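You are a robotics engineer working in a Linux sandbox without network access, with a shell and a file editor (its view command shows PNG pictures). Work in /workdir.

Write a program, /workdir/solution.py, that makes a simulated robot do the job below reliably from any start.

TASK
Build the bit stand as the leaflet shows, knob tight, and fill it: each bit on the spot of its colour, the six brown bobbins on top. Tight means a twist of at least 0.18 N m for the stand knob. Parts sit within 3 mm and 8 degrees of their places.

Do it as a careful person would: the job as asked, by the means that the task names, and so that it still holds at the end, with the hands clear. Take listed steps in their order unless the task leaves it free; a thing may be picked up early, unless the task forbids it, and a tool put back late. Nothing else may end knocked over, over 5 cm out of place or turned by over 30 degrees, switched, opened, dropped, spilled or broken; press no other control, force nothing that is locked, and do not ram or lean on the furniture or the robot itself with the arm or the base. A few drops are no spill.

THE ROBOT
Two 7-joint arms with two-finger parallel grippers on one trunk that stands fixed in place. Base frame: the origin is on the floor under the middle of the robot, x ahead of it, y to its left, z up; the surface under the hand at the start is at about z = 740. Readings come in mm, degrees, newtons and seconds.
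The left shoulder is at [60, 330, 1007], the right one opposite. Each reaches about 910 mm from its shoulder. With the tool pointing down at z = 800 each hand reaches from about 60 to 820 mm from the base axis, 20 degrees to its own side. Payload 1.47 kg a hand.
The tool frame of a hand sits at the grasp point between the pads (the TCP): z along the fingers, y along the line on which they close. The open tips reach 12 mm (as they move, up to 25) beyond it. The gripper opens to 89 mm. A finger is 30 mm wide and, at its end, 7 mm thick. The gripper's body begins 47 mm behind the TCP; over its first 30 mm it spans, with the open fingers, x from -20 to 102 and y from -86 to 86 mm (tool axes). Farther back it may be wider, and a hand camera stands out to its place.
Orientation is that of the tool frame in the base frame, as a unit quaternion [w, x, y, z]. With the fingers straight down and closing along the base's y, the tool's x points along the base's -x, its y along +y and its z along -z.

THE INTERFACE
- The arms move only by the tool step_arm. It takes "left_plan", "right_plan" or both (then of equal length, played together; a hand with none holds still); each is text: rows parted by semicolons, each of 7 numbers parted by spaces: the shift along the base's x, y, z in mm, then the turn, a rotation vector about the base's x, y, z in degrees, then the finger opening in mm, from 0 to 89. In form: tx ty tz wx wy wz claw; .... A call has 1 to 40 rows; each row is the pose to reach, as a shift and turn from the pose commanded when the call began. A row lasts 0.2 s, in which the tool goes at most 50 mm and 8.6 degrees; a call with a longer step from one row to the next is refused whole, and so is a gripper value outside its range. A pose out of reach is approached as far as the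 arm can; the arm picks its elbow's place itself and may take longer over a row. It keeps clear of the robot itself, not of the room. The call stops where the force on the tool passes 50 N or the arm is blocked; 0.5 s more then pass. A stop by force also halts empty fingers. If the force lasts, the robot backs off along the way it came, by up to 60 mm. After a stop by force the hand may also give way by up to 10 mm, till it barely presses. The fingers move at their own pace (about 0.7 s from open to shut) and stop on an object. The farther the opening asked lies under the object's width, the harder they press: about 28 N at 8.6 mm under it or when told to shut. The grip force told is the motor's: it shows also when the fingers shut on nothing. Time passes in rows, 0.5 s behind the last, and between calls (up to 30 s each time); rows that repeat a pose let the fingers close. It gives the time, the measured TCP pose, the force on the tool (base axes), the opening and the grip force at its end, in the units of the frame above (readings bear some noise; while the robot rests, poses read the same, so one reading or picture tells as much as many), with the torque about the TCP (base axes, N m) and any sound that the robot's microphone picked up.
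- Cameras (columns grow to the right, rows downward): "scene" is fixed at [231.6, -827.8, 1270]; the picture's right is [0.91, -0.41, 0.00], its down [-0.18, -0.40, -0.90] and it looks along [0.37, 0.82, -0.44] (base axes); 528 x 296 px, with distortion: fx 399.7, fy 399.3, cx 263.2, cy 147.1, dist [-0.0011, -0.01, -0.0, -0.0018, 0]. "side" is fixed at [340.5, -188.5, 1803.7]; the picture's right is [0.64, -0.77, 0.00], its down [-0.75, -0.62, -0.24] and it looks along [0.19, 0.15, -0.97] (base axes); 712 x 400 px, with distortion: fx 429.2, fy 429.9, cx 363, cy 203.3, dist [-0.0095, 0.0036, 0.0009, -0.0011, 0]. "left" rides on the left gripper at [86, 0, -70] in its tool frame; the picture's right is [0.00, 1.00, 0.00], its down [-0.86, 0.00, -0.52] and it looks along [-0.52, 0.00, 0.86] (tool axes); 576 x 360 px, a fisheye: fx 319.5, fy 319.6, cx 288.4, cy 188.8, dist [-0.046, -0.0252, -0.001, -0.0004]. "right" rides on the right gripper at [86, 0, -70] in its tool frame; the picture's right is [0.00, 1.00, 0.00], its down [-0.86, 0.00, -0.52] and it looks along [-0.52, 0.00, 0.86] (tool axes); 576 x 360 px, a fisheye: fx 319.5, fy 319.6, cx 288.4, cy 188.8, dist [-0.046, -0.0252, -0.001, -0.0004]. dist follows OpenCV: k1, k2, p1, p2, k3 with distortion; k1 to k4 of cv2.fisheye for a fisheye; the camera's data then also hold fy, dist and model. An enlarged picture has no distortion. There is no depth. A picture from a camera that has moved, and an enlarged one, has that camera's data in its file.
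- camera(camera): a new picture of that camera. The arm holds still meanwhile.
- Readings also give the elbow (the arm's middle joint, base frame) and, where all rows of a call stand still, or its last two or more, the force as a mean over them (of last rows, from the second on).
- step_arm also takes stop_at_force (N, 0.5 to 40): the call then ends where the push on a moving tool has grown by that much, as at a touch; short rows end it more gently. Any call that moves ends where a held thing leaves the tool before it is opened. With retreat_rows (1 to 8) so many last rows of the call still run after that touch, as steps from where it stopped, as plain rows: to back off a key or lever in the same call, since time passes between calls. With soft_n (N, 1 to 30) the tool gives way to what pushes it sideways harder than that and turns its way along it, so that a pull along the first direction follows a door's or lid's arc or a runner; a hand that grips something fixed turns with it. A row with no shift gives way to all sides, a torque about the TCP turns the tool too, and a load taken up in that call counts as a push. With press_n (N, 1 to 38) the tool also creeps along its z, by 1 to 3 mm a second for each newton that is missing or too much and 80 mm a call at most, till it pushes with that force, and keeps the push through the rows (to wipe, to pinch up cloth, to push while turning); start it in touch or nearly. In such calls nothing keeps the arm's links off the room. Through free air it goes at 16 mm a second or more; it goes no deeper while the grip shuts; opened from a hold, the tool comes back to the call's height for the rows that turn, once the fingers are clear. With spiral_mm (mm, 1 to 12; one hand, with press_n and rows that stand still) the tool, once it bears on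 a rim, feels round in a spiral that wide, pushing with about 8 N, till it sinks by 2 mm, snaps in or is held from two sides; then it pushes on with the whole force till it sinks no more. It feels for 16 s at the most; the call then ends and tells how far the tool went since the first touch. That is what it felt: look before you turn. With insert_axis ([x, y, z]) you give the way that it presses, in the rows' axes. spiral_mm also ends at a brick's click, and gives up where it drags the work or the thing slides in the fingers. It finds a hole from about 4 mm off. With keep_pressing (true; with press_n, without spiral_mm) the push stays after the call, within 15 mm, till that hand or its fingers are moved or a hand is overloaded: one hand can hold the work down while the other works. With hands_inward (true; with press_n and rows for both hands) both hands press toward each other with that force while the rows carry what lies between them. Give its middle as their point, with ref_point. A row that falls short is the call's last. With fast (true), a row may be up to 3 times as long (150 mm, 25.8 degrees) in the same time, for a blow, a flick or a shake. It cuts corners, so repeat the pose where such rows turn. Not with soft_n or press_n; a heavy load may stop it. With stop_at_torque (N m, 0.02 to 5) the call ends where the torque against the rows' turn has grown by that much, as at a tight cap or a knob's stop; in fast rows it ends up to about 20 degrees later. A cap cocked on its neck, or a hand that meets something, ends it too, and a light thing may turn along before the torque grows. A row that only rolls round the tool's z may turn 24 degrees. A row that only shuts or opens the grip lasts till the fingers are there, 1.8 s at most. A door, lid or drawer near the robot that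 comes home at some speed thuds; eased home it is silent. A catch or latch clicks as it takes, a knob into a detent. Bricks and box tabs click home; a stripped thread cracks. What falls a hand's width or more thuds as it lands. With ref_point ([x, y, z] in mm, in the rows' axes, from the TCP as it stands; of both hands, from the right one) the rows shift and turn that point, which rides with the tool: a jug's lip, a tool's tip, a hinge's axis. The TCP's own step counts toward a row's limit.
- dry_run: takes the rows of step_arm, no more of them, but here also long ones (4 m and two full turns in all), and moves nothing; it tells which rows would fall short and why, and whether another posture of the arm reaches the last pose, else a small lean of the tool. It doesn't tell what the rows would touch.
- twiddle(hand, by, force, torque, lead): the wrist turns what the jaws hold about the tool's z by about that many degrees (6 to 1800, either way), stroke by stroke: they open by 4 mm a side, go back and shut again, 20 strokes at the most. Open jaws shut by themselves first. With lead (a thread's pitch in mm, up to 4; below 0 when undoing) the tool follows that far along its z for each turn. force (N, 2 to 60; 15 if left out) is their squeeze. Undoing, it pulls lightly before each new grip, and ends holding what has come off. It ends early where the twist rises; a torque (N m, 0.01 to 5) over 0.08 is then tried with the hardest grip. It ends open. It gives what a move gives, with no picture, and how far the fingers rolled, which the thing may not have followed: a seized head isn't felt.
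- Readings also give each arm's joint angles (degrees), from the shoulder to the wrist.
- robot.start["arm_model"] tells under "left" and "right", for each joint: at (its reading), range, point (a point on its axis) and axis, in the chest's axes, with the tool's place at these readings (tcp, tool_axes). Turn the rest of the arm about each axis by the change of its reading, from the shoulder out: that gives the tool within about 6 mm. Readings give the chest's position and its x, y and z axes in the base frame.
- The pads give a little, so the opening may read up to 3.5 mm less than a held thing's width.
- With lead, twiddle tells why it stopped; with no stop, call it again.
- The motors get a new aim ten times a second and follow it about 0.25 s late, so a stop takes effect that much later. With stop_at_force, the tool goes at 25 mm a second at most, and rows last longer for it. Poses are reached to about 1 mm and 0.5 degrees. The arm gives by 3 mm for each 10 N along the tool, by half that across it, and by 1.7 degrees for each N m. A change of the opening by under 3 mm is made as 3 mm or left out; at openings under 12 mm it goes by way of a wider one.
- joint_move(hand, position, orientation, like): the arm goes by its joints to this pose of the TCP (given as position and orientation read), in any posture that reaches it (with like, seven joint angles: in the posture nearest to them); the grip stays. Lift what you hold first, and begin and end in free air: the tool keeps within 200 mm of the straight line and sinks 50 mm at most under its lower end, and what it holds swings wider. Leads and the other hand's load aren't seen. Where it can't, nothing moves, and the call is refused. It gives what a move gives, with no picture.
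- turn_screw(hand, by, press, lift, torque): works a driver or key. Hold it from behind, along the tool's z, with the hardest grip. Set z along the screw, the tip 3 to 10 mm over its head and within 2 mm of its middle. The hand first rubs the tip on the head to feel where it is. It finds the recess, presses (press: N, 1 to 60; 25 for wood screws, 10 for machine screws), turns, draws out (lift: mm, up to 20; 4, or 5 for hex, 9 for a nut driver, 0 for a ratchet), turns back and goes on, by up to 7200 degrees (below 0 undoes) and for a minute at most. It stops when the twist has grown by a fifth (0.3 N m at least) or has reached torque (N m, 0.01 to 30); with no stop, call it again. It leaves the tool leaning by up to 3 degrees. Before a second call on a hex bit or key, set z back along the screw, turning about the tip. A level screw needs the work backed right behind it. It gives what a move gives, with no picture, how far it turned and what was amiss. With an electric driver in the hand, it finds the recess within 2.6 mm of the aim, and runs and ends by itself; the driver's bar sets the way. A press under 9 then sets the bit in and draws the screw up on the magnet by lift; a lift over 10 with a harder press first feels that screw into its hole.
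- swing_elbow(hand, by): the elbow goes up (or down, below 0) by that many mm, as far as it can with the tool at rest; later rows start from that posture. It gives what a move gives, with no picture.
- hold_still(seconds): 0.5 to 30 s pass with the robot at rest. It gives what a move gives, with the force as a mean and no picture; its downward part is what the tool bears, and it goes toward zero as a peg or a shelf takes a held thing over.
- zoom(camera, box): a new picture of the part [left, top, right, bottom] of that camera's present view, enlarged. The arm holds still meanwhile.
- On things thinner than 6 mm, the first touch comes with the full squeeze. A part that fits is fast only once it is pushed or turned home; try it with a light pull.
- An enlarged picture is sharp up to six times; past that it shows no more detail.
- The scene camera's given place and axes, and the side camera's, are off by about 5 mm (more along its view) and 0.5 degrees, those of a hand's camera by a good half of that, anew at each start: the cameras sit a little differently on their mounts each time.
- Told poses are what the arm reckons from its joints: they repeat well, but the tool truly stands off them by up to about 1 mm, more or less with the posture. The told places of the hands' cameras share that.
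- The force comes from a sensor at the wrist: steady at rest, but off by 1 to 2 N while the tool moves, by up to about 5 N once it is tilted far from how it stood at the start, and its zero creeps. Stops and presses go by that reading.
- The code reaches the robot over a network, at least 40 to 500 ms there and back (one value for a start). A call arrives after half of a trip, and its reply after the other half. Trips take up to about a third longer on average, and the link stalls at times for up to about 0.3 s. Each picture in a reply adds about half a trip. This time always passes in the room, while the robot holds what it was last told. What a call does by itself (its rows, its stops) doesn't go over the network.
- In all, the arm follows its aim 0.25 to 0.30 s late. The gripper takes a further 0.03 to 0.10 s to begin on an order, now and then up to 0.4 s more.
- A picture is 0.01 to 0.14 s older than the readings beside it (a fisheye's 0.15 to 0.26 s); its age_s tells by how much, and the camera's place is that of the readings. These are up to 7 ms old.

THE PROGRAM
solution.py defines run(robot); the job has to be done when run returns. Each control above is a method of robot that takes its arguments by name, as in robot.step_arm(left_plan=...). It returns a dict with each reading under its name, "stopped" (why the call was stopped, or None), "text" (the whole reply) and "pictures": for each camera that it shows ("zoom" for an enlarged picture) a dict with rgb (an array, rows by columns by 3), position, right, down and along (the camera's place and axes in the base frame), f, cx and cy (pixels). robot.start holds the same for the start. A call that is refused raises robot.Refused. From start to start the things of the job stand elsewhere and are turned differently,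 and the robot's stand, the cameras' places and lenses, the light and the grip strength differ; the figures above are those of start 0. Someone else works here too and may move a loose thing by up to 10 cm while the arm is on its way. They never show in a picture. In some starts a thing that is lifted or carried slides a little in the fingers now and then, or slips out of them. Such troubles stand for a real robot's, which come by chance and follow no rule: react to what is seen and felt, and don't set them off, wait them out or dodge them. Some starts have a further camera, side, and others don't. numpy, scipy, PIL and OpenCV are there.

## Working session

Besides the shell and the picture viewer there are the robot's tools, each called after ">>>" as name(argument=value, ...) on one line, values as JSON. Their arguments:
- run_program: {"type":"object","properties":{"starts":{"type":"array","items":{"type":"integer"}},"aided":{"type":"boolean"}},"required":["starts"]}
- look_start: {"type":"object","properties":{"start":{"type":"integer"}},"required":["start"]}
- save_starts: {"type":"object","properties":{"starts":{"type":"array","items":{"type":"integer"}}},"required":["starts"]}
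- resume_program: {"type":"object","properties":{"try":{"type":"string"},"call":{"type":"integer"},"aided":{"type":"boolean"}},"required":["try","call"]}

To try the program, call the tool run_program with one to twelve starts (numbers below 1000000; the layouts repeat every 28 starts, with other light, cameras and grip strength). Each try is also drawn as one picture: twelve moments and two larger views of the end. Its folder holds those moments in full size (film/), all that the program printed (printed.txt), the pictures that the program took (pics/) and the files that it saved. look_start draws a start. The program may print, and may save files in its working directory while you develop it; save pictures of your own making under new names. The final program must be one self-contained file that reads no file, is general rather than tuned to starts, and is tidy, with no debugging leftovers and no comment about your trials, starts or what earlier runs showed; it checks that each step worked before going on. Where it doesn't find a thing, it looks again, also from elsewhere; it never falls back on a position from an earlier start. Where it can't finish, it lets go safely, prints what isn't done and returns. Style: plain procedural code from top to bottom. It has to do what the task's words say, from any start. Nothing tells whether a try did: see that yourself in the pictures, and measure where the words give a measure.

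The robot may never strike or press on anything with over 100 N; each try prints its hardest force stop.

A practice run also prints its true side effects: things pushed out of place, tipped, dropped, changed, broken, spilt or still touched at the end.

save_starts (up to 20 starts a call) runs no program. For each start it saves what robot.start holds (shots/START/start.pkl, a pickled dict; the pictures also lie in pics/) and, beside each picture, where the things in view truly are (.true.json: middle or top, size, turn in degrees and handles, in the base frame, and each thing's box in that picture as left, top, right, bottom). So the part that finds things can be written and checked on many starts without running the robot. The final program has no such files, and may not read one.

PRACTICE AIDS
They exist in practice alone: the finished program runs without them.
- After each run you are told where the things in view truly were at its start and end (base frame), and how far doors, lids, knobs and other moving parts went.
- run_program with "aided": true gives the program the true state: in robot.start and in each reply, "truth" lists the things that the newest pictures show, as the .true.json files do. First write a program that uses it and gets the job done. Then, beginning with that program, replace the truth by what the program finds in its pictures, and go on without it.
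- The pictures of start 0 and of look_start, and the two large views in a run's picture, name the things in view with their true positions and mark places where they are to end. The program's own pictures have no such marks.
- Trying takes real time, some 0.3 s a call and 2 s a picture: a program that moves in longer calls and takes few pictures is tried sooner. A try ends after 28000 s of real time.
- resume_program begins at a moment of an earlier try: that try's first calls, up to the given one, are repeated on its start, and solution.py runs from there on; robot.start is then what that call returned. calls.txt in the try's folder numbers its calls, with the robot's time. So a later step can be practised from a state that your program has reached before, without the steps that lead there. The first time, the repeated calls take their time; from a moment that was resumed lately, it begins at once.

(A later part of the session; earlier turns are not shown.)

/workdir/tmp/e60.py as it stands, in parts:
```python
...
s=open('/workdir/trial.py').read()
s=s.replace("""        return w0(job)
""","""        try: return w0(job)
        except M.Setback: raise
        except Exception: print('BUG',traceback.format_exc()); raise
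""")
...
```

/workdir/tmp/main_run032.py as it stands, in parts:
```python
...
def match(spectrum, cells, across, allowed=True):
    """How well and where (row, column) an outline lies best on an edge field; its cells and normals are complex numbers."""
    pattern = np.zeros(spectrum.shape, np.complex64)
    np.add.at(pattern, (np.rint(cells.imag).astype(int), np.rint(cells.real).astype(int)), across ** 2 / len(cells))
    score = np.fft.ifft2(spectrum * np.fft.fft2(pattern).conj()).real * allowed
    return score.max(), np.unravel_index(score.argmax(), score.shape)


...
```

```bash
cd /workdir && for d in runs/02[0-9]_start* runs/03*_start*; do if [ -f $d/log.txt ]; then n=$(grep -n "spiral_mm" $d/log.txt | cut -d: -f1); for k in $n; do echo "== $d"; sed -n "$((k-1)),$((k+1))p" $d/log.txt | cut -c1-330 | sed 's/J\[[^]]*\]//' | cut -c1-230; done; fi; done 2>/dev/null | head -150
```

```text
== runs/021_start13
   #667 step_arm r10 {'stop_at_force': 3} t1270 p[666.2  -2.2 898.2] w29.1 g28.2 F[ 1.2 -0.1  1.3] M0.09  STOP stopped in row 5 (right hand): the force on the tool changed by as much as was asked; the commanded pose now lies on th
   #668 step_arm r2 {'press_n': 8, 'spiral_mm': 5, 'insert_axis': [0, 0, -1]} t1279 p[666.2  -2.5 818. ] w28.9 g28.0 F[1.2 0.1 1.2] M0.08   the right tool went since the first touch: [-0.4, -0.6, -80.1]
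   #669 step_arm r10 {'stop_at_force': 6, 'soft_n': 4} t1282 p[666.4  -2.5 800.4] w28.9 g28.0 F[1.5 0.2 2.8] M0.1   
== runs/021_start13
   #739 step_arm r10 {'stop_at_force': 3} t1395 p[660.9  14.1 924.2] w22.1 g27.5 F[ 0.7  0.3 -1.5] M-0.02  STOP stopped in row 6 (right hand): the force on the tool changed by as much as was asked; the commanded pose now lies on t
   #740 step_arm r2 {'press_n': 8, 'spiral_mm': 5, 'insert_axis': [0, 0, -1]} t1416 p[656.6  17.4 856.8] w21.6 g27.5 F[-2.4 -0.8  7. ] M-0.05   the right tool went since the first touch: [-3.9, 3.3, -0.9]
   #741 step_arm r1 {'stop_at_force': 6, 'soft_n': 4} t1417 p[656.7  17.3 856.8] w21.6 g27.9 F[-3.1 -1.2  8.3] M-0.07   
== runs/021_start4
   #612 step_arm r10 {'stop_at_force': 3} t1201 p[616.2 -59.8 898.3] w28.5 g27.8 F[0.2 0.1 0.4] M0.04  STOP stopped in row 4 (right hand): the force on the tool changed by as much as was asked; the commanded pose now lies on the r
   #613 step_arm r2 {'press_n': 8, 'spiral_mm': 5, 'insert_axis': [0, 0, -1]} t1210 p[616.1 -60.9 818.5] w28.5 g27.8 F[0.1 0.4 0.3] M0.01   the right tool went since the first touch: [-0.5, -1.4, -79.7]
   #614 step_arm r12 {'stop_at_force': 6, 'soft_n': 4} t1213 p[616.1 -61.1 800.3] w28.5 g27.7 F[0.  0.4 1.6] M0.03  STOP stopped in row 12 (right hand): the force on the tool changed by as much as was asked; the commanded pose now
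== runs/022_start29
   #855 step_arm r10 {'stop_at_force': 3} t2054 p[577.8 -47.1 899.6] w29.5 g28.0 F[ 0.  -0.4  1.3] M0.03  STOP stopped in row 5 (right hand): the force on the tool changed by as much as was asked; the commanded pose now lies on th
   #856 step_arm r2 {'press_n': 8, 'spiral_mm': 5, 'insert_axis': [0, 0, -1]} t2063 p[577.  -47.6 820.1] w29.5 g27.7 F[0.4 0.3 0.9] M0.02   the right tool went since the first touch: [-0.9, -0.6, -79.8]
   #857 step_arm r10 {'stop_at_force': 6, 'soft_n': 4} t2066 p[577.4 -47.5 802.2] w29.5 g27.7 F[-0.2 -1.1  3.9] M0.01   
== runs/022_start29
   #940 step_arm r10 {'stop_at_force': 3} t2249 p[580.9 -27.3 930.4] w22.0 g27.7 F[ 0.3 -0.2  0.3] M0.01  STOP stopped in row 5 (right hand): the force on the tool changed by as much as was asked; the commanded pose now lies on th
   #941 step_arm r2 {'press_n': 8, 'spiral_mm': 5, 'insert_axis': [0, 0, -1]} t2267 p[581.2 -40.8 863.2] w22.0 g28.1 F[ 9.2 -0.7  7.6] M0.0   the right tool went since the first touch: [-0.7, -12.6, 0.3]
   #942 step_arm r2 {'stop_at_force': 6, 'soft_n': 4} t2268 p[581.8 -41.2 862.6] w22.0 g28.0 F[ 7.8 -2.2 10.8] M0.01   
== runs/022_start30
   #666 step_arm r10 {'stop_at_force': 3} t1230 p[615.4 -29.1 896.1] w29.6 g22.0 F[ 1.2 -0.3  0.2] M0.01  STOP stopped in row 6 (right hand): the force on the tool changed by as much as was asked; the commanded pose now lies on th
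   #667 step_arm r2 {'press_n': 8, 'spiral_mm': 5, 'insert_axis': [0, 0, -1]} t1243 p[615.  -27.9 816.5] w28.9 g21.2 F[-0.3  1.   0.4] M0.02   
   #668 step_arm r10 {'stop_at_force': 6, 'soft_n': 4} t1246 p[615.2 -27.7 799.3] w28.9 g22.0 F[-0.4  0.9  2.4] M-0.01   
== runs/022_start32
   #802 step_arm r10 {'stop_at_force': 3} t1651 p[616.3 -37.  927.4] w22.0 g28.4 F[-0.3 -0.3 -0.5] M0.0  STOP stopped in row 6 (right hand): the force on the tool changed by as much as was asked; the commanded pose now lies on the
   #803 step_arm r2 {'press_n': 8, 'spiral_mm': 5, 'insert_axis': [0, 0, -1]} t1673 p[613.1 -36.1 859.2] w20.9 g27.9 F[-3.8 -4.9  9.1] M-0.04   the right tool went since the first touch: [-2.9, 0.7, -1.4]
   #804 step_arm r2 {'stop_at_force': 6, 'soft_n': 4} t1674 p[613.1 -36.1 859.2] w20.9 g27.7 F[-3.7 -5.7 11.6] M-0.05   
== runs/022_start33
   #603 step_arm r10 {'stop_at_force': 3} t1146 p[625.8  -3.8 892.6] w29.6 g26.3 F[ 2.  -2.7  0.5] M0.01  STOP stopped in row 5 (right hand): the force on the tool changed by as much as was asked; the commanded pose now lies on th
   #604 step_arm r2 {'press_n': 8, 'spiral_mm': 5, 'insert_axis': [0, 0, -1]} t1159 p[625.8  -4.  813.2] w29.6 g25.9 F[ 3.8 -2.8  1.8] M0.03   
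   #605 step_arm r10 {'stop_at_force': 6, 'soft_n': 4} t1161 p[626.   -3.9 799.3] w29.6 g25.7 F[ 2.3 -3.1  2.6] M0.01  STOP stopped in row 10 (right hand): the force on the tool changed by as much as was asked; the commanded pose 
== runs/022_start36
   #665 step_arm r10 {'stop_at_force': 3} t1280 p[614.4 -27.9 896.8] w28.9 g27.8 F[ 0.8 -0.1  0.4] M-0.08  STOP stopped in row 6 (right hand): the force on the tool changed by as much as was asked; the commanded pose now lies on t
   #666 step_arm r2 {'press_n': 8, 'spiral_mm': 5, 'insert_axis': [0, 0, -1]} t1293 p[614.5 -28.  816.9] w28.9 g27.6 F[ 3.2 -0.8  1. ] M-0.04   
   #667 step_arm r10 {'stop_at_force': 6, 'soft_n': 4} t1295 p[614.7 -27.9 799.4] w28.9 g28.2 F[-0.3 -1.   3.9] M-0.09   
== runs/022_start37
   #575 step_arm r10 {'stop_at_force': 3} t1169 p[561.2  15.  897.6] w28.5 g27.0 F[0.1 1.2 0.9] M-0.04  STOP stopped in row 6 (right hand): the force on the tool changed by as much as was asked; the commanded pose now lies on the 
   #576 step_arm r2 {'press_n': 8, 'spiral_mm': 5, 'insert_axis': [0, 0, -1]} t1182 p[561.2  14.7 816.4] w28.5 g27.0 F[2.6 1.  1.5] M-0.06   
   #577 step_arm r9 {'stop_at_force': 6, 'soft_n': 4} t1185 p[561.3  14.6 800. ] w28.5 g27.3 F[2.1 0.4 2.9] M-0.08   
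== runs/022_start38
   #619 step_arm r10 {'stop_at_force': 3} t1275 p[615.9 -52.2 899.7] w29.7 g24.3 F[-0.1  0.1  0.2] M0.01  STOP stopped in row 5 (right hand): the force on the tool changed by as much as was asked; the commanded pose now lies on th
   #620 step_arm r2 {'press_n': 8, 'spiral_mm': 5, 'insert_axis': [0, 0, -1]} t1286 p[615.6 -54.9 819.8] w29.7 g24.1 F[-0.1  0.  -0.3] M0.01   the right tool went since the first touch: [-0.4, -2.7, -79.7]
   #621 step_arm r11 {'stop_at_force': 6, 'soft_n': 4} t1290 p[615.9 -55.  800.8] w29.7 g23.7 F[-0.1 -0.3  0.7] M0.04  STOP stopped in row 11 (right hand): the force on the tool changed by as much as was asked; the commanded pose 
== runs/024_start15
   #1243 step_arm r10 {'stop_at_force': 3} t2413 p[592.8 -25.4 926.5] w21.9 g22.1 F[-0.7 -1.1 -1.2] M0.01  STOP stopped in row 6 (right hand): the force on the tool changed by as much as was asked; the commanded pose now lies on t
   #1244 step_arm r2 {'press_n': 8, 'spiral_mm': 5, 'insert_axis': [0, 0, -1]} t2435 p[591.3 -26.7 857.4] w21.6 g22.1 F[4.7 4.1 5.6] M-0.01   the right tool went since the first touch: [-1.3, -1.5, -2.5]
   #1245 step_arm r1 {'stop_at_force': 6, 'soft_n': 4} t2436 p[591.2 -26.6 857.1] w21.6 g21.7 F[4.5 4.3 5.5] M-0.02   
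== runs/024_start18
   #676 step_arm r10 {'stop_at_force': 3} t1262 p[615.5 -28.4 897.2] w30.1 g28.5 F[ 2.1 -1.  -1.1] M-0.12  STOP stopped in row 6 (right hand): the force on the tool changed by as much as was asked; the commanded pose now lies on t
   #677 step_arm r2 {'press_n': 8, 'spiral_mm': 5, 'insert_axis': [0, 0, -1]} t1271 p[616.  -29.5 817.2] w30.1 g27.8 F[ 1.6 -0.5 -1.7] M-0.11   the right tool went since the first touch: [0.3, -0.9, -79.1]
   #678 step_arm r10 {'stop_at_force': 6, 'soft_n': 4} t1274 p[616.3 -29.2 799.3] w30.1 g27.8 F[ 0.8 -0.9  1.1] M-0.12   
== runs/024_start19
   #831 step_arm l10 {'stop_at_force': 3} t1516 p[607.6  51.6 894.5] w29.5 g27.7 F[ 0.2 -0.2  0.4] M0.06  STOP stopped in row 6 (left hand): the force on the tool changed by as much as was asked; the commanded pose now lies on the
   #832 step_arm l2 {'press_n': 8, 'spiral_mm': 5, 'insert_axis': [0, 0, -1]} t1524 p[607.5  51.5 814.7] w29.5 g28.2 F[-0.1 -0.2 -0.2] M0.05   the left tool went since the first touch: [-0.2, 0.3, -69.5]
   #833 step_arm l10 {'stop_at_force': 6, 'soft_n': 4} t1527 p[607.4  51.5 799.2] w29.5 g27.9 F[-0.1  0.   1.3] M0.06  STOP stopped in row 10 (left hand): the force on the tool changed by as much as was asked; the commanded pose n
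== runs/024_start21
   #735 step_arm r10 {'stop_at_force': 3} t1417 p[659.  -31.6 897.9] w29.7 g27.5 F[ 0.8  0.6 -0.4] M-0.06  STOP stopped in row 5 (right hand): the force on the tool changed by as much as was asked; the commanded pose now lies on t
   #736 step_arm r2 {'press_n': 8, 'spiral_mm': 5, 'insert_axis': [0, 0, -1]} t1426 p[658.5 -31.9 817.7] w29.7 g27.3 F[ 0.8  0.8 -0.9] M-0.06   the right tool went since the first touch: [-0.7, -0.4, -79.9]
   #737 step_arm r10 {'stop_at_force': 6, 'soft_n': 4} t1429 p[658.7 -31.5 800.3] w29.7 g28.0 F[0.  0.3 2.1] M-0.06   
== runs/024_start21
   #776 step_arm l10 {'stop_at_force': 3} t1487 p[668.9 -29.2 926.2] w21.6 g27.7 F[-1.4  0.2  0.2] M0.02  STOP stopped in row 5 (left hand): the force on the tool changed by as much as was asked; the commanded pose now lies on the
   #777 step_arm l2 {'press_n': 8, 'spiral_mm': 5, 'insert_axis': [0, 0, -1]} t1494 p[668.8 -29.1 858.2] w21.6 g28.1 F[-1.1  0.2  0.6] M0.04  STOP stopped in row 2 (left hand): it sank and bears again, or is held from two sides; t
   #778 step_arm l2 {'stop_at_force': 6, 'soft_n': 4} t1495 p[668.9 -29.1 858.2] w21.6 g27.8 F[-1.7  0.9  3.3] M0.02   
== runs/024_start24
   #1094 step_arm r10 {'stop_at_force': 3} t2037 p[629.1 -56.7 892.9] w28.8 g27.7 F[ 0.8 -1.2 -0.1] M0.0  STOP stopped in row 5 (right hand): the force on the tool changed by as much as was asked; the commanded pose now lies on th
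   #1095 step_arm r2 {'press_n': 8, 'spiral_mm': 5, 'insert_axis': [0, 0, -1]} t2050 p[629.5 -57.  813.3] w28.8 g27.6 F[ 0.8 -0.7  0.2] M0.01   
   #1096 step_arm r11 {'stop_at_force': 6, 'soft_n': 4} t2053 p[629.7 -57.  799.1] w28.8 g28.0 F[ 0.4 -1.   0.7] M0.0  STOP stopped in row 11 (right hand): the force on the tool changed by as much as was asked; the commanded pose 
== runs/026_start16
   #98 step_arm r10 {'stop_at_force': 3} t166 p[615.8 -27.8 897. ] w29.6 g27.7 F[-0.4  0.3 -0.1] M-0.03  STOP stopped in row 5 (right hand): the force on the tool changed by as much as was asked; the commanded pose now lies on the
   #99 step_arm r2 {'press_n': 8, 'spiral_mm': 5, 'insert_axis': [0, 0, -1]} t175 p[615.4 -27.6 817.1] w29.6 g28.1 F[-0.1 -0.1  0.1] M-0.01   the right tool went since the first touch: [-0.5, -0.2, -79.7]
   #100 step_arm r10 {'stop_at_force': 6, 'soft_n': 4} t178 p[615.5 -27.9 799.5] w29.6 g27.7 F[-0.6 -0.7  2.5] M-0.01   
== runs/026_start22
   #99 step_arm r10 {'stop_at_force': 3} t163 p[614.9 -27.5 897.4] w30.0 g28.1 F[ 0.  -0.2  0.4] M0.03  STOP stopped in row 6 (right hand): the force on the tool changed by as much as was asked; the commanded pose now lies on the 
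   #100 step_arm r2 {'press_n': 8, 'spiral_mm': 5, 'insert_axis': [0, 0, -1]} t175 p[614.8 -28.  817.4] w30.0 g27.5 F[ 2.6 -0.9  1.1] M0.05   
   #101 step_arm r10 {'stop_at_force': 6, 'soft_n': 4} t178 p[614.8 -27.7 799.5] w30.0 g28.3 F[ 2.1 -1.7  2.9] M0.05   
== runs/026_start23
   #99 step_arm r10 {'stop_at_force': 3} t190 p[602.9  75.6 896.2] w29.9 g27.6 F[-0.5 -0.1 -0.8] M0.02  STOP stopped in row 5 (right hand): the force on the tool changed by as much as was asked; the commanded pose now lies on the 
   #100 step_arm r2 {'press_n': 8, 'spiral_mm': 5, 'insert_axis': [0, 0, -1]} t203 p[602.5  75.3 816.9] w29.9 g28.1 F[ 0.   0.1 -0.5] M0.0   
   #101 step_arm r10 {'stop_at_force': 6, 'soft_n': 4} t206 p[602.6  75.9 799.7] w29.9 g27.9 F[-2.  -0.8  3.6] M-0.02   
== runs/027_start21
   #98 step_arm r10 {'stop_at_force': 3} t164 p[657.8 -33.4 898.8] w30.0 g27.9 F[ 0.3  1.  -0.1] M-0.08  STOP stopped in row 6 (right hand): the force on the tool changed by as much as was asked; the commanded pose now lies on the
   #99 step_arm r2 {'press_n': 8, 'spiral_mm': 5, 'insert_axis': [0, 0, -1]} t172 p[657.4 -34.  818.6] w30.0 g27.8 F[ 0.8  0.5 -0.4] M-0.04   the right tool went since the first touch: [-0.5, -0.7, -80.0]
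   #100 step_arm r10 {'stop_at_force': 6, 'soft_n': 4} t175 p[657.8 -33.7 801.5] w30.0 g27.6 F[0.  0.1 2. ] M-0.05   
== runs/027_start23
   #206 step_arm l10 {'stop_at_force': 3} t424 p[614.5  73.7 925.6] w22.1 g28.0 F[-0.8 -0.1 -0.1] M0.04  STOP stopped in row 6 (left hand): the force on the tool changed by as much as was asked; the commanded pose now lies on the 
   #207 step_arm l2 {'press_n': 8, 'spiral_mm': 5, 'insert_axis': [0, 0, -1]} t430 p[614.1  73.6 858.1] w22.1 g28.1 F[-0.1 -0.2  0.5] M0.02  STOP stopped in row 2 (left hand): it sank and bears again, or is held from two sides; th
   #208 step_arm l2 {'stop_at_force': 6, 'soft_n': 4} t431 p[614.3  73.6 858.1] w22.1 g28.2 F[-1.4  0.3  3.2] M0.03   
== runs/027_start25
   #98 step_arm r10 {'stop_at_force': 3} t184 p[602.6 -29.5 897.6] w29.6 g27.9 F[ 0.  -0.2  0.4] M-0.03  STOP stopped in row 6 (right hand): the force on the tool changed by as much as was asked; the commanded pose now lies on the
   #99 step_arm r2 {'press_n': 8, 'spiral_mm': 5, 'insert_axis': [0, 0, -1]} t194 p[601.7 -30.5 817.4] w29.6 g27.6 F[ 0.3 -0.3  0.4] M-0.03   the right tool went since the first touch: [-0.9, -0.9, -79.8]
   #100 step_arm r10 {'stop_at_force': 6, 'soft_n': 4} t197 p[601.8 -30.2 799.8] w29.6 g28.1 F[ 0.3 -0.6  2.3] M-0.03   
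== runs/031_start51
   #765 step_arm r10 {'stop_at_force': 3} t1576 p[600.2  69.1 896.1] w29.9 g28.4 F[-1.7  0.4  0.9] M0.01  STOP stopped in row 6 (right hand): the force on the tool changed by as much as was asked; the commanded pose now lies on th
   #766 step_arm r2 {'press_n': 8, 'spiral_mm': 5, 'insert_axis': [0, 0, -1]} t1585 p[599.6  69.7 815.9] w29.9 g27.8 F[-0.4  0.   0.1] M0.0   the right tool went since the first touch: [-0.3, 0.2, -80.0]
   #767 step_arm r10 {'stop_at_force': 6, 'soft_n': 4} t1587 p[599.8  69.8 798.9] w29.9 g27.7 F[-1.8 -0.8  4. ] M-0.02   
== runs/031_start68
   #676 step_arm r10 {'stop_at_force': 3} t1214 p[615.9 -28.3 896.5] w29.4 g28.5 F[-0.7 -1.2  0.5] M0.05  STOP stopped in row 6 (right hand): the force on the tool changed by as much as was asked; the commanded pose now lies on th
   #677 step_arm r2 {'press_n': 8, 'spiral_mm': 5, 'insert_axis': [0, 0, -1]} t1226 p[615.9 -28.4 816.9] w29.4 g27.8 F[-0.5 -0.7  0.1] M0.05   
   #678 step_arm r10 {'stop_at_force': 6, 'soft_n': 4} t1229 p[615.7 -28.3 799.2] w29.4 g28.1 F[-2.1 -2.   3.7] M0.07   
== runs/031_start70
   #735 step_arm r10 {'stop_at_force': 3} t1401 p[616.5 -27.6 897.2] w30.1 g28.0 F[1.4 0.8 0.4] M-0.13  STOP stopped in row 5 (right hand): the force on the tool changed by as much as was asked; the commanded pose now lies on the 
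   #736 step_arm r2 {'press_n': 8, 'spiral_mm': 5, 'insert_axis': [0, 0, -1]} t1412 p[615.3 -25.7 817. ] w30.1 g27.9 F[ 1.3  0.6 -0.2] M-0.14   the right tool went since the first touch: [-1.4, 1.6, -80.2]
   #737 step_arm r11 {'stop_at_force': 6, 'soft_n': 4} t1415 p[615.3 -25.5 798.3] w30.1 g27.9 F[ 0.  -0.1  4.1] M-0.14   
== runs/031_start72
   #744 step_arm r10 {'stop_at_force': 3} t1466 p[614.6 -27.7 898.5] w30.0 g27.5 F[ 1.  -0.2  0.7] M-0.01  STOP stopped in row 6 (right hand): the force on the tool changed by as much as was asked; the commanded pose now lies on t
   #745 step_arm r2 {'press_n': 8, 'spiral_mm': 5, 'insert_axis': [0, 0, -1]} t1477 p[615.5 -30.1 818.1] w30.0 g28.0 F[ 1.  -0.3  0.2] M-0.02   the right tool went since the first touch: [0.9, -2.6, -80.2]
   #746 step_arm r10 {'stop_at_force': 6, 'soft_n': 4} t1479 p[615.5 -29.7 799.8] w30.0 g28.5 F[ 0.6 -0.4  2.1] M-0.03   
== runs/031_start74
   #721 step_arm r10 {'stop_at_force': 3} t1631 p[617.5 -51.2 898.3] w29.7 g28.2 F[ 0.  -1.5  0.8] M0.02  STOP stopped in row 7 (right hand): the force on the tool changed by as much as was asked; the commanded pose now lies on th
   #722 step_arm r2 {'press_n': 8, 'spiral_mm': 5, 'insert_axis': [0, 0, -1]} t1642 p[616.7 -48.9 818.2] w29.7 g27.7 F[-0.2 -1.7  0.2] M0.02   the right tool went since the first touch: [-1.6, 2.0, -79.8]
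   #723 step_arm r10 {'stop_at_force': 6, 'soft_n': 4} t1646 p[617.1 -48.8 799.3] w29.7 g27.8 F[-0.7 -2.   1.2] M0.02   
== runs/031_start77
   #720 step_arm r10 {'stop_at_force': 3} t1598 p[664.7 -52.3 895. ] w28.5 g22.1 F[ 1.1  0.1 -1.1] M0.05  STOP stopped in row 7 (right hand): the force on the tool changed by as much as was asked; the commanded pose now lies on th
   #721 step_arm r2 {'press_n': 8, 'spiral_mm': 5, 'insert_axis': [0, 0, -1]} t1610 p[664.9 -52.4 815.8] w28.5 g21.7 F[ 1.  -0.1 -0.8] M0.05   
   #722 step_arm r9 {'stop_at_force': 6, 'soft_n': 4} t1613 p[664.8 -52.4 799.7] w28.5 g21.9 F[-0.1 -0.3  2.5] M0.07   
== runs/031_start82
   #665 step_arm l10 {'stop_at_force': 3} t1328 p[625.1  21.4 896.2] w29.4 g26.9 F[-1.7 -0.3 -0.4] M0.07  STOP stopped in row 6 (left hand): the force on the tool changed by as much as was asked; the commanded pose now lies on the
   #666 step_arm l2 {'press_n': 8, 'spiral_mm': 5, 'insert_axis': [0, 0, -1]} t1337 p[624.4  22.  816.7] w29.4 g27.6 F[-1.3 -0.7 -0.9] M0.06   the left tool went since the first touch: [-1.0, 0.5, -79.5]
   #667 step_arm l10 {'stop_at_force': 6, 'soft_n': 4} t1340 p[624.7  22.1 798.8] w29.4 g26.9 F[-2.6 -0.2  3.1] M0.05   
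== runs/032_start56
   #651 step_arm r10 {'stop_at_force': 3} t1308 p[611.  -26.8 896. ] w29.7 g27.9 F[-1.3  1.3 -0.9] M0.04  STOP stopped in row 5 (right hand): the force on the tool changed by as much as was asked; the commanded pose now lies on th
   #652 step_arm r2 {'press_n': 8, 'spiral_mm': 5, 'insert_axis': [0, 0, -1]} t1318 p[610.7 -26.6 816.5] w29.7 g26.9 F[-0.6  0.2 -0.2] M0.05   the right tool went since the first touch: [-0.8, 0.0, -79.4]
   #653 step_arm r10 {'stop_at_force': 6, 'soft_n': 4} t1320 p[611.  -26.6 798.8] w29.7 g28.3 F[-0.8 -0.3  2.5] M0.04   
== runs/032_start56
   #690 step_arm r10 {'stop_at_force': 3} t1382 p[614.6 -34.7 926.2] w20.6 g27.6 F[-0.6  0.1 -1.1] M0.01  STOP stopped in row 7 (right hand): the force on the tool changed by as much as was asked; the commanded pose now lies on th
   #691 step_arm r2 {'press_n': 8, 'spiral_mm': 5, 'insert_axis': [0, 0, -1]} t1404 p[606.  -43.3 858.5] w20.6 g28.0 F[ 8.6 -1.   6.2] M0.05   the right tool went since the first touch: [-8.2, -7.9, -1.4]
   #692 step_arm r1 {'stop_at_force': 6, 'soft_n': 4} t1405 p[605.9 -43.3 858.5] w20.6 g27.5 F[ 8.3 -1.1  6.4] M0.05   
== runs/032_start57
   #623 step_arm r10 {'stop_at_force': 3} t1203 p[564.4 -29.  897.1] w30.0 g27.9 F[-0.3 -0.1 -1.1] M0.07  STOP stopped in row 5 (right hand): the force on the tool changed by as much as was asked; the commanded pose now lies on th
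   #624 step_arm r2 {'press_n': 8, 'spiral_mm': 5, 'insert_axis': [0, 0, -1]} t1212 p[563.4 -29.2 818. ] w30.0 g28.0 F[ 0.5 -0.5 -1.3] M0.08   the right tool went since the first touch: [-1.1, -0.3, -79.6]
   #625 step_arm r11 {'stop_at_force': 6, 'soft_n': 4} t1215 p[563.5 -29.1 799.8] w30.0 g27.8 F[ 0.  -0.3 -0.3] M0.07  STOP stopped in row 11 (right hand): the force on the tool changed by as much as was asked; the commanded pose 
== runs/032_start65
   #619 step_arm r10 {'stop_at_force': 3} t1252 p[568.6  20.4 896.7] w29.7 g28.2 F[ 2.6 -1.4 -0.3] M-0.07  STOP stopped in row 6 (right hand): the force on the tool changed by as much as was asked; the commanded pose now lies on t
   #620 step_arm r2 {'press_n': 8, 'spiral_mm': 5, 'insert_axis': [0, 0, -1]} t1262 p[568.9  19.7 816.9] w29.7 g27.8 F[ 2.1 -0.6 -0.9] M-0.06   the right tool went since the first touch: [-0.2, -0.7, -79.3]
   #621 step_arm r10 {'stop_at_force': 6, 'soft_n': 4} t1265 p[568.9  19.6 799.5] w29.7 g28.3 F[ 1.8 -1.1  1.4] M-0.08   
== runs/032_start66
   #694 step_arm r10 {'stop_at_force': 3} t1335 p[616.1 -51.6 897.2] w29.9 g27.9 F[-1.7  1.4 -1.2] M-0.13  STOP stopped in row 5 (right hand): the force on the tool changed by as much as was asked; the commanded pose now lies on t
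   #695 step_arm r2 {'press_n': 8, 'spiral_mm': 5, 'insert_axis': [0, 0, -1]} t1344 p[615.5 -51.8 817.5] w29.9 g27.7 F[-1.5  1.8 -1.4] M-0.13   the right tool went since the first touch: [-0.8, -0.4, -79.8]
   #696 step_arm r10 {'stop_at_force': 6, 'soft_n': 4} t1347 p[615.9 -51.7 799.8] w29.9 g27.6 F[-2.7  1.3  1.7] M-0.13   
== runs/032_start66
   #733 step_arm r10 {'stop_at_force': 3} t1404 p[624.6 -44.3 927.4] w22.0 g27.3 F[-1.6  1.4 -1.8] M0.0  STOP stopped in row 6 (right hand): the force on the tool changed by as much as was asked; the commanded pose now lies on the
   #734 step_arm r2 {'press_n': 8, 'spiral_mm': 5, 'insert_axis': [0, 0, -1]} t1423 p[621.  -57.4 859.1] w22.0 g27.6 F[1.3 7.  1.5] M-0.04   the right tool went since the first touch: [-2.7, -13.2, -2.0]
   #735 step_arm r1 {'stop_at_force': 6, 'soft_n': 4} t1424 p[621.  -57.4 859.1] w22.0 g28.2 F[1.  7.  1.5] M-0.04   
== runs/032_start67
   #658 step_arm r10 {'stop_at_force': 3} t1246 p[616.4  -2.1 896.9] w28.8 g27.8 F[-1.4 -0.6  0.8] M-0.05  STOP stopped in row 5 (right hand): the force on the tool changed by as much as was asked; the commanded pose now lies on t
   #659 step_arm r2 {'press_n': 8, 'spiral_mm': 5, 'insert_axis': [0, 0, -1]} t1255 p[615.8  -2.6 817.1] w28.8 g27.7 F[-0.6 -0.7  0.7] M-0.02   the right tool went since the first touch: [-1.0, -0.7, -79.7]
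   #660 step_arm r11 {'stop_at_force': 6, 'soft_n': 4} t1258 p[616.   -2.8 799.3] w28.8 g27.9 F[-2.5 -1.2  5.2] M-0.05   
== runs/032_start67
   #698 step_arm l10 {'stop_at_force': 3} t1317 p[613.3  10.9 925.2] w20.9 g27.9 F[ 0.4  0.4 -1.7] M-0.01  STOP stopped in row 5 (left hand): the force on the tool changed by as much as was asked; the commanded pose now lies on th
```

```bash
cd /workdir && cat > t96.py <<'E'
import glob,re,numpy as np
rows=[]
for d in sorted(glob.glob('runs/03[12]_start*')):
    cur=None; ss=[];ms=[]; fs=[]
    for l in open(d+'/log.txt'):
        m=re.match(r'=== (.*?) call',l)
        if m: cur=m[1]
        if cur and cur.startswith('brown'):
            m=re.search(r'fit (sight_stand|sight_mouth|refit|find_stand).* s(\d\.\d+)',l)
            if m and m[1]=='sight_stand': ss.append(float(m[2]))
            if m and m[1]=='sight_mouth': ms.append(float(m[2]))
            if m and m[1]=='find_stand': fs.append(float(m[2]))
    print(d[5:], 'stand',min(ss or [0]),np.median(ss or [0]),'mouth',sorted(ms)[:4],'find',fs)
E
python t96.py; cat dev_solution.py | head -70
```

```text
031_start50 stand 0.59 0.66 mouth [0.54, 0.56, 0.56, 0.56] find []
031_start51 stand 0.62 0.675 mouth [0.54, 0.56, 0.57, 0.57] find []
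031_start52 stand 0.63 0.69 mouth [0.55, 0.57, 0.57, 0.57] find []
031_start53 stand 0.59 0.695 mouth [0.52, 0.53, 0.57, 0.58] find []
031_start68 stand 0.63 0.68 mouth [0.55, 0.55, 0.57, 0.57] find []
031_start70 stand 0.64 0.675 mouth [0.52, 0.54, 0.54, 0.55] find []
031_start71 stand 0.6 0.6799999999999999 mouth [0.51, 0.52, 0.55, 0.55] find []
031_start72 stand 0.61 0.66 mouth [0.51, 0.53, 0.56, 0.57] find []
031_start74 stand 0.58 0.655 mouth [0.5, 0.53, 0.56, 0.57] find []
031_start77 stand 0.63 0.715 mouth [0.53, 0.55, 0.57, 0.58] find []
031_start82 stand 0.62 0.665 mouth [0.54, 0.55, 0.55, 0.56] find []
031_start83 stand 0.62 0.675 mouth [0.54, 0.55, 0.55, 0.56] find []
032_start56 stand 0.63 0.67 mouth [0.5, 0.52, 0.54, 0.55] find []
032_start57 stand 0.62 0.7 mouth [0.55, 0.55, 0.56, 0.6] find []
032_start58 stand 0 0.0 mouth [] find []
032_start59 stand 0.63 0.7 mouth [0.53, 0.54, 0.55, 0.57] find [0.75]
032_start60 stand 0.6 0.67 mouth [0.52, 0.54, 0.55, 0.57] find []
032_start61 stand 0.6 0.645 mouth [0.52, 0.55, 0.56, 0.57] find []
032_start62 stand 0.61 0.685 mouth [0.52, 0.57, 0.57, 0.59] find []
032_start63 stand 0.62 0.68 mouth [0.53, 0.54, 0.55, 0.55] find []
032_start64 stand 0.62 0.71 mouth [0.54, 0.54, 0.54, 0.58] find []
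032_start65 stand 0.6 0.68 mouth [0.5, 0.52, 0.55, 0.55] find []
032_start66 stand 0.35 0.38 mouth [0.21, 0.29, 0.31, 0.33] find [0.51, 0.53, 0.51]
032_start67 stand 0.62 0.675 mouth [0.53, 0.55, 0.56, 0.57] find []
import sys; sys.path.insert(0,"/workdir")
from trial import run
```

```bash
cd /workdir && cat > t96.py <<'E'
import glob,re,numpy as np
rows=[]
for d in sorted(glob.glob('runs/0[23][0-9]_start*')):
    cur=None; ss=[];ms=[]; fs=[];bs=[]
    try: L=open(d+'/log.txt').readlines()
    except: continue
    for l in L:
        m=re.match(r'=== (.*?) call',l)
        if m: cur=m[1]
        m=re.search(r'fit (sight_stand|sight_mouth|refit|find_stand).* s(\d\.\d+)',l)
        if cur and not cur.startswith('brown'):
            if m and m[1]=='sight_stand': ss.append(float(m[2]))
            if m and m[1]=='sight_mouth': ms.append(float(m[2]))
        elif m and m[1]=='sight_stand': bs.append(float(m[2]))
    if ss or bs: print(d[5:], 'stand',sorted(ss)[:3],'mouth',sorted(ms)[:3],'tier',sorted(bs)[:2])
E
python t96.py | tail -75
```

```text
021_start0 stand [0.73, 0.75, 0.75] mouth [] tier [0.61, 0.62]
021_start1 stand [0.75, 0.75, 0.75] mouth [] tier [0.61, 0.62]
021_start10 stand [0.73, 0.73, 0.73] mouth [] tier [0.62, 0.64]
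021_start11 stand [0.73, 0.75, 0.75] mouth [] tier [0.6, 0.62]
021_start13 stand [0.72, 0.74, 0.74] mouth [] tier [0.62, 0.63]
021_start2 stand [0.67, 0.68, 0.68] mouth [] tier []
021_start3 stand [0.73, 0.75, 0.75] mouth [] tier [0.62, 0.63]
021_start4 stand [0.69, 0.69, 0.71] mouth [] tier [0.63, 0.65]
021_start6 stand [0.73, 0.74, 0.76] mouth [] tier [0.6, 0.61]
021_start7 stand [0.72, 0.74, 0.74] mouth [] tier []
021_start8 stand [0.74, 0.76, 0.76] mouth [] tier []
021_start9 stand [0.74, 0.74, 0.74] mouth [] tier [0.59, 0.59]
022_start28 stand [0.7, 0.72, 0.73] mouth [0.56, 0.56, 0.58] tier []
022_start29 stand [0.73, 0.74, 0.75] mouth [0.5, 0.55, 0.55] tier [0.64, 0.64]
022_start30 stand [0.7, 0.71, 0.71] mouth [0.33, 0.4, 0.55] tier [0.6, 0.62]
022_start31 stand [0.75, 0.75, 0.76] mouth [0.28, 0.29, 0.35] tier [0.62, 0.64]
022_start32 stand [0.73, 0.74, 0.75] mouth [0.36, 0.39, 0.39] tier [0.64, 0.65]
022_start33 stand [0.76, 0.76, 0.76] mouth [0.51, 0.55, 0.56] tier [0.63, 0.65]
022_start34 stand [0.75, 0.75, 0.76] mouth [0.32, 0.34, 0.35] tier [0.63, 0.64]
022_start35 stand [0.7, 0.71, 0.73] mouth [0.28, 0.3, 0.3] tier [0.58, 0.58]
022_start36 stand [0.76, 0.76, 0.76] mouth [0.54, 0.56, 0.56] tier [0.64, 0.65]
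022_start37 stand [0.7, 0.73, 0.73] mouth [0.55, 0.55, 0.56] tier [0.61, 0.62]
022_start38 stand [0.73, 0.75, 0.77] mouth [0.54, 0.56, 0.56] tier [0.63, 0.65]
022_start39 stand [0.71, 0.73, 0.74] mouth [0.32, 0.34, 0.37] tier []
024_start14 stand [0.71, 0.73, 0.75] mouth [0.56, 0.58, 0.59] tier []
024_start15 stand [0.7, 0.71, 0.72] mouth [0.5, 0.52, 0.53] tier [0.58, 0.59]
024_start16 stand [0.74, 0.74, 0.74] mouth [0.0, 0.0, 0.0] tier []
024_start17 stand [0.69, 0.72, 0.72] mouth [0.54, 0.54, 0.56] tier [0.61, 0.63]
024_start18 stand [0.72, 0.75, 0.75] mouth [0.54, 0.55, 0.56] tier [0.63, 0.65]
024_start19 stand [0.69, 0.71, 0.71] mouth [0.53, 0.54, 0.55] tier [0.6, 0.62]
024_start20 stand [0.69, 0.7, 0.73] mouth [0.0, 0.49, 0.53] tier [0.61, 0.62]
024_start21 stand [0.73, 0.75, 0.75] mouth [0.0, 0.52, 0.55] tier [0.64, 0.66]
024_start22 stand [0.73, 0.73, 0.74] mouth [0.52, 0.55, 0.55] tier [0.63, 0.64]
024_start23 stand [0.66, 0.66, 0.67] mouth [0.48, 0.5, 0.53] tier [0.61, 0.63]
024_start24 stand [0.73, 0.74, 0.75] mouth [0.0, 0.49, 0.54] tier [0.18, 0.61]
024_start25 stand [0.72, 0.74, 0.74] mouth [0.52, 0.52, 0.54] tier [0.59, 0.64]
027_start17 stand [0.71, 0.73] mouth [0.61, 0.7] tier []
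027_start19 stand [0.75, 0.78] mouth [0.56, 0.68] tier []
027_start20 stand [0.76, 0.79] mouth [0.62, 0.83] tier []
030_start2 stand [0.71, 0.74, 0.78] mouth [0.59, 0.61, 0.66] tier []
030_start21 stand [0.78, 0.78, 0.78] mouth [0.56, 0.58, 0.63] tier []
030_start24 stand [0.74, 0.77, 0.79] mouth [0.56, 0.6, 0.6] tier []
030_start26 stand [0.77, 0.77, 0.77] mouth [0.55, 0.58, 0.61] tier []
030_start27 stand [0.75, 0.75, 0.76] mouth [0.56, 0.58, 0.59] tier []
030_start40 stand [0.77, 0.77, 0.78] mouth [0.58, 0.59, 0.61] tier []
030_start43 stand [0.75, 0.75, 0.75] mouth [0.56, 0.6, 0.6] tier []
030_start45 stand [0.74, 0.75, 0.76] mouth [0.58, 0.6, 0.61] tier []
030_start5 stand [0.74, 0.74, 0.75] mouth [0.6, 0.61, 0.62] tier []
030_start54 stand [0.75, 0.75, 0.75] mouth [0.58, 0.59, 0.59] tier []
030_start55 stand [0.74, 0.75, 0.75] mouth [0.59, 0.6, 0.61] tier []
030_start8 stand [0.76, 0.76, 0.77] mouth [0.57, 0.58, 0.6] tier []
031_start50 stand [0.69, 0.7, 0.7] mouth [0.54, 0.57, 0.57] tier [0.59, 0.61]
031_start51 stand [0.71, 0.71, 0.72] mouth [0.54, 0.55, 0.57] tier [0.62, 0.62]
031_start52 stand [0.74, 0.76, 0.76] mouth [0.53, 0.58, 0.58] tier [0.63, 0.64]
031_start53 stand [0.71, 0.73, 0.73] mouth [0.54, 0.54, 0.56] tier [0.59, 0.64]
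031_start68 stand [0.69, 0.7, 0.7] mouth [0.55, 0.55, 0.58] tier [0.63, 0.63]
031_start70 stand [0.71, 0.72, 0.72] mouth [0.51, 0.55, 0.57] tier [0.64, 0.65]
031_start71 stand [0.7, 0.72, 0.73] mouth [0.56, 0.57, 0.59] tier [0.6, 0.62]
031_start72 stand [0.7, 0.74, 0.74] mouth [0.52, 0.53, 0.55] tier [0.61, 0.61]
031_start74 stand [0.75, 0.76, 0.77] mouth [0.5, 0.52, 0.53] tier [0.58, 0.62]
031_start77 stand [0.73, 0.74, 0.74] mouth [0.55, 0.56, 0.56] tier [0.63, 0.65]
031_start82 stand [0.71, 0.73, 0.73] mouth [0.52, 0.55, 0.56] tier [0.62, 0.64]
031_start83 stand [0.7, 0.71, 0.72] mouth [0.51, 0.52, 0.54] tier [0.62, 0.64]
032_start56 stand [0.72, 0.74, 0.74] mouth [0.52, 0.53, 0.54] tier [0.63, 0.63]
032_start57 stand [0.73, 0.74, 0.74] mouth [0.55, 0.56, 0.56] tier [0.62, 0.65]
032_start58 stand [0.74, 0.77, 0.78] mouth [0.53, 0.54, 0.57] tier []
032_start59 stand [0.75, 0.76, 0.76] mouth [0.51, 0.53, 0.53] tier [0.63, 0.63]
032_start60 stand [0.72, 0.73, 0.73] mouth [0.56, 0.56, 0.57] tier [0.6, 0.61]
032_start61 stand [0.69, 0.71, 0.71] mouth [0.55, 0.55, 0.56] tier [0.6, 0.6]
032_start62 stand [0.13, 0.69, 0.7] mouth [0.55, 0.55, 0.56] tier [0.61, 0.62]
032_start63 stand [0.74, 0.75, 0.76] mouth [0.52, 0.52, 0.54] tier [0.62, 0.63]
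032_start64 stand [0.72, 0.73, 0.73] mouth [0.55, 0.55, 0.56] tier [0.62, 0.64]
032_start65 stand [0.74, 0.74, 0.74] mouth [0.51, 0.54, 0.56] tier [0.6, 0.61]
032_start66 stand [0.71, 0.71, 0.71] mouth [0.54, 0.55, 0.55] tier [0.35, 0.35]
032_start67 stand [0.74, 0.75, 0.75] mouth [0.49, 0.51, 0.53] tier [0.62, 0.63]
```

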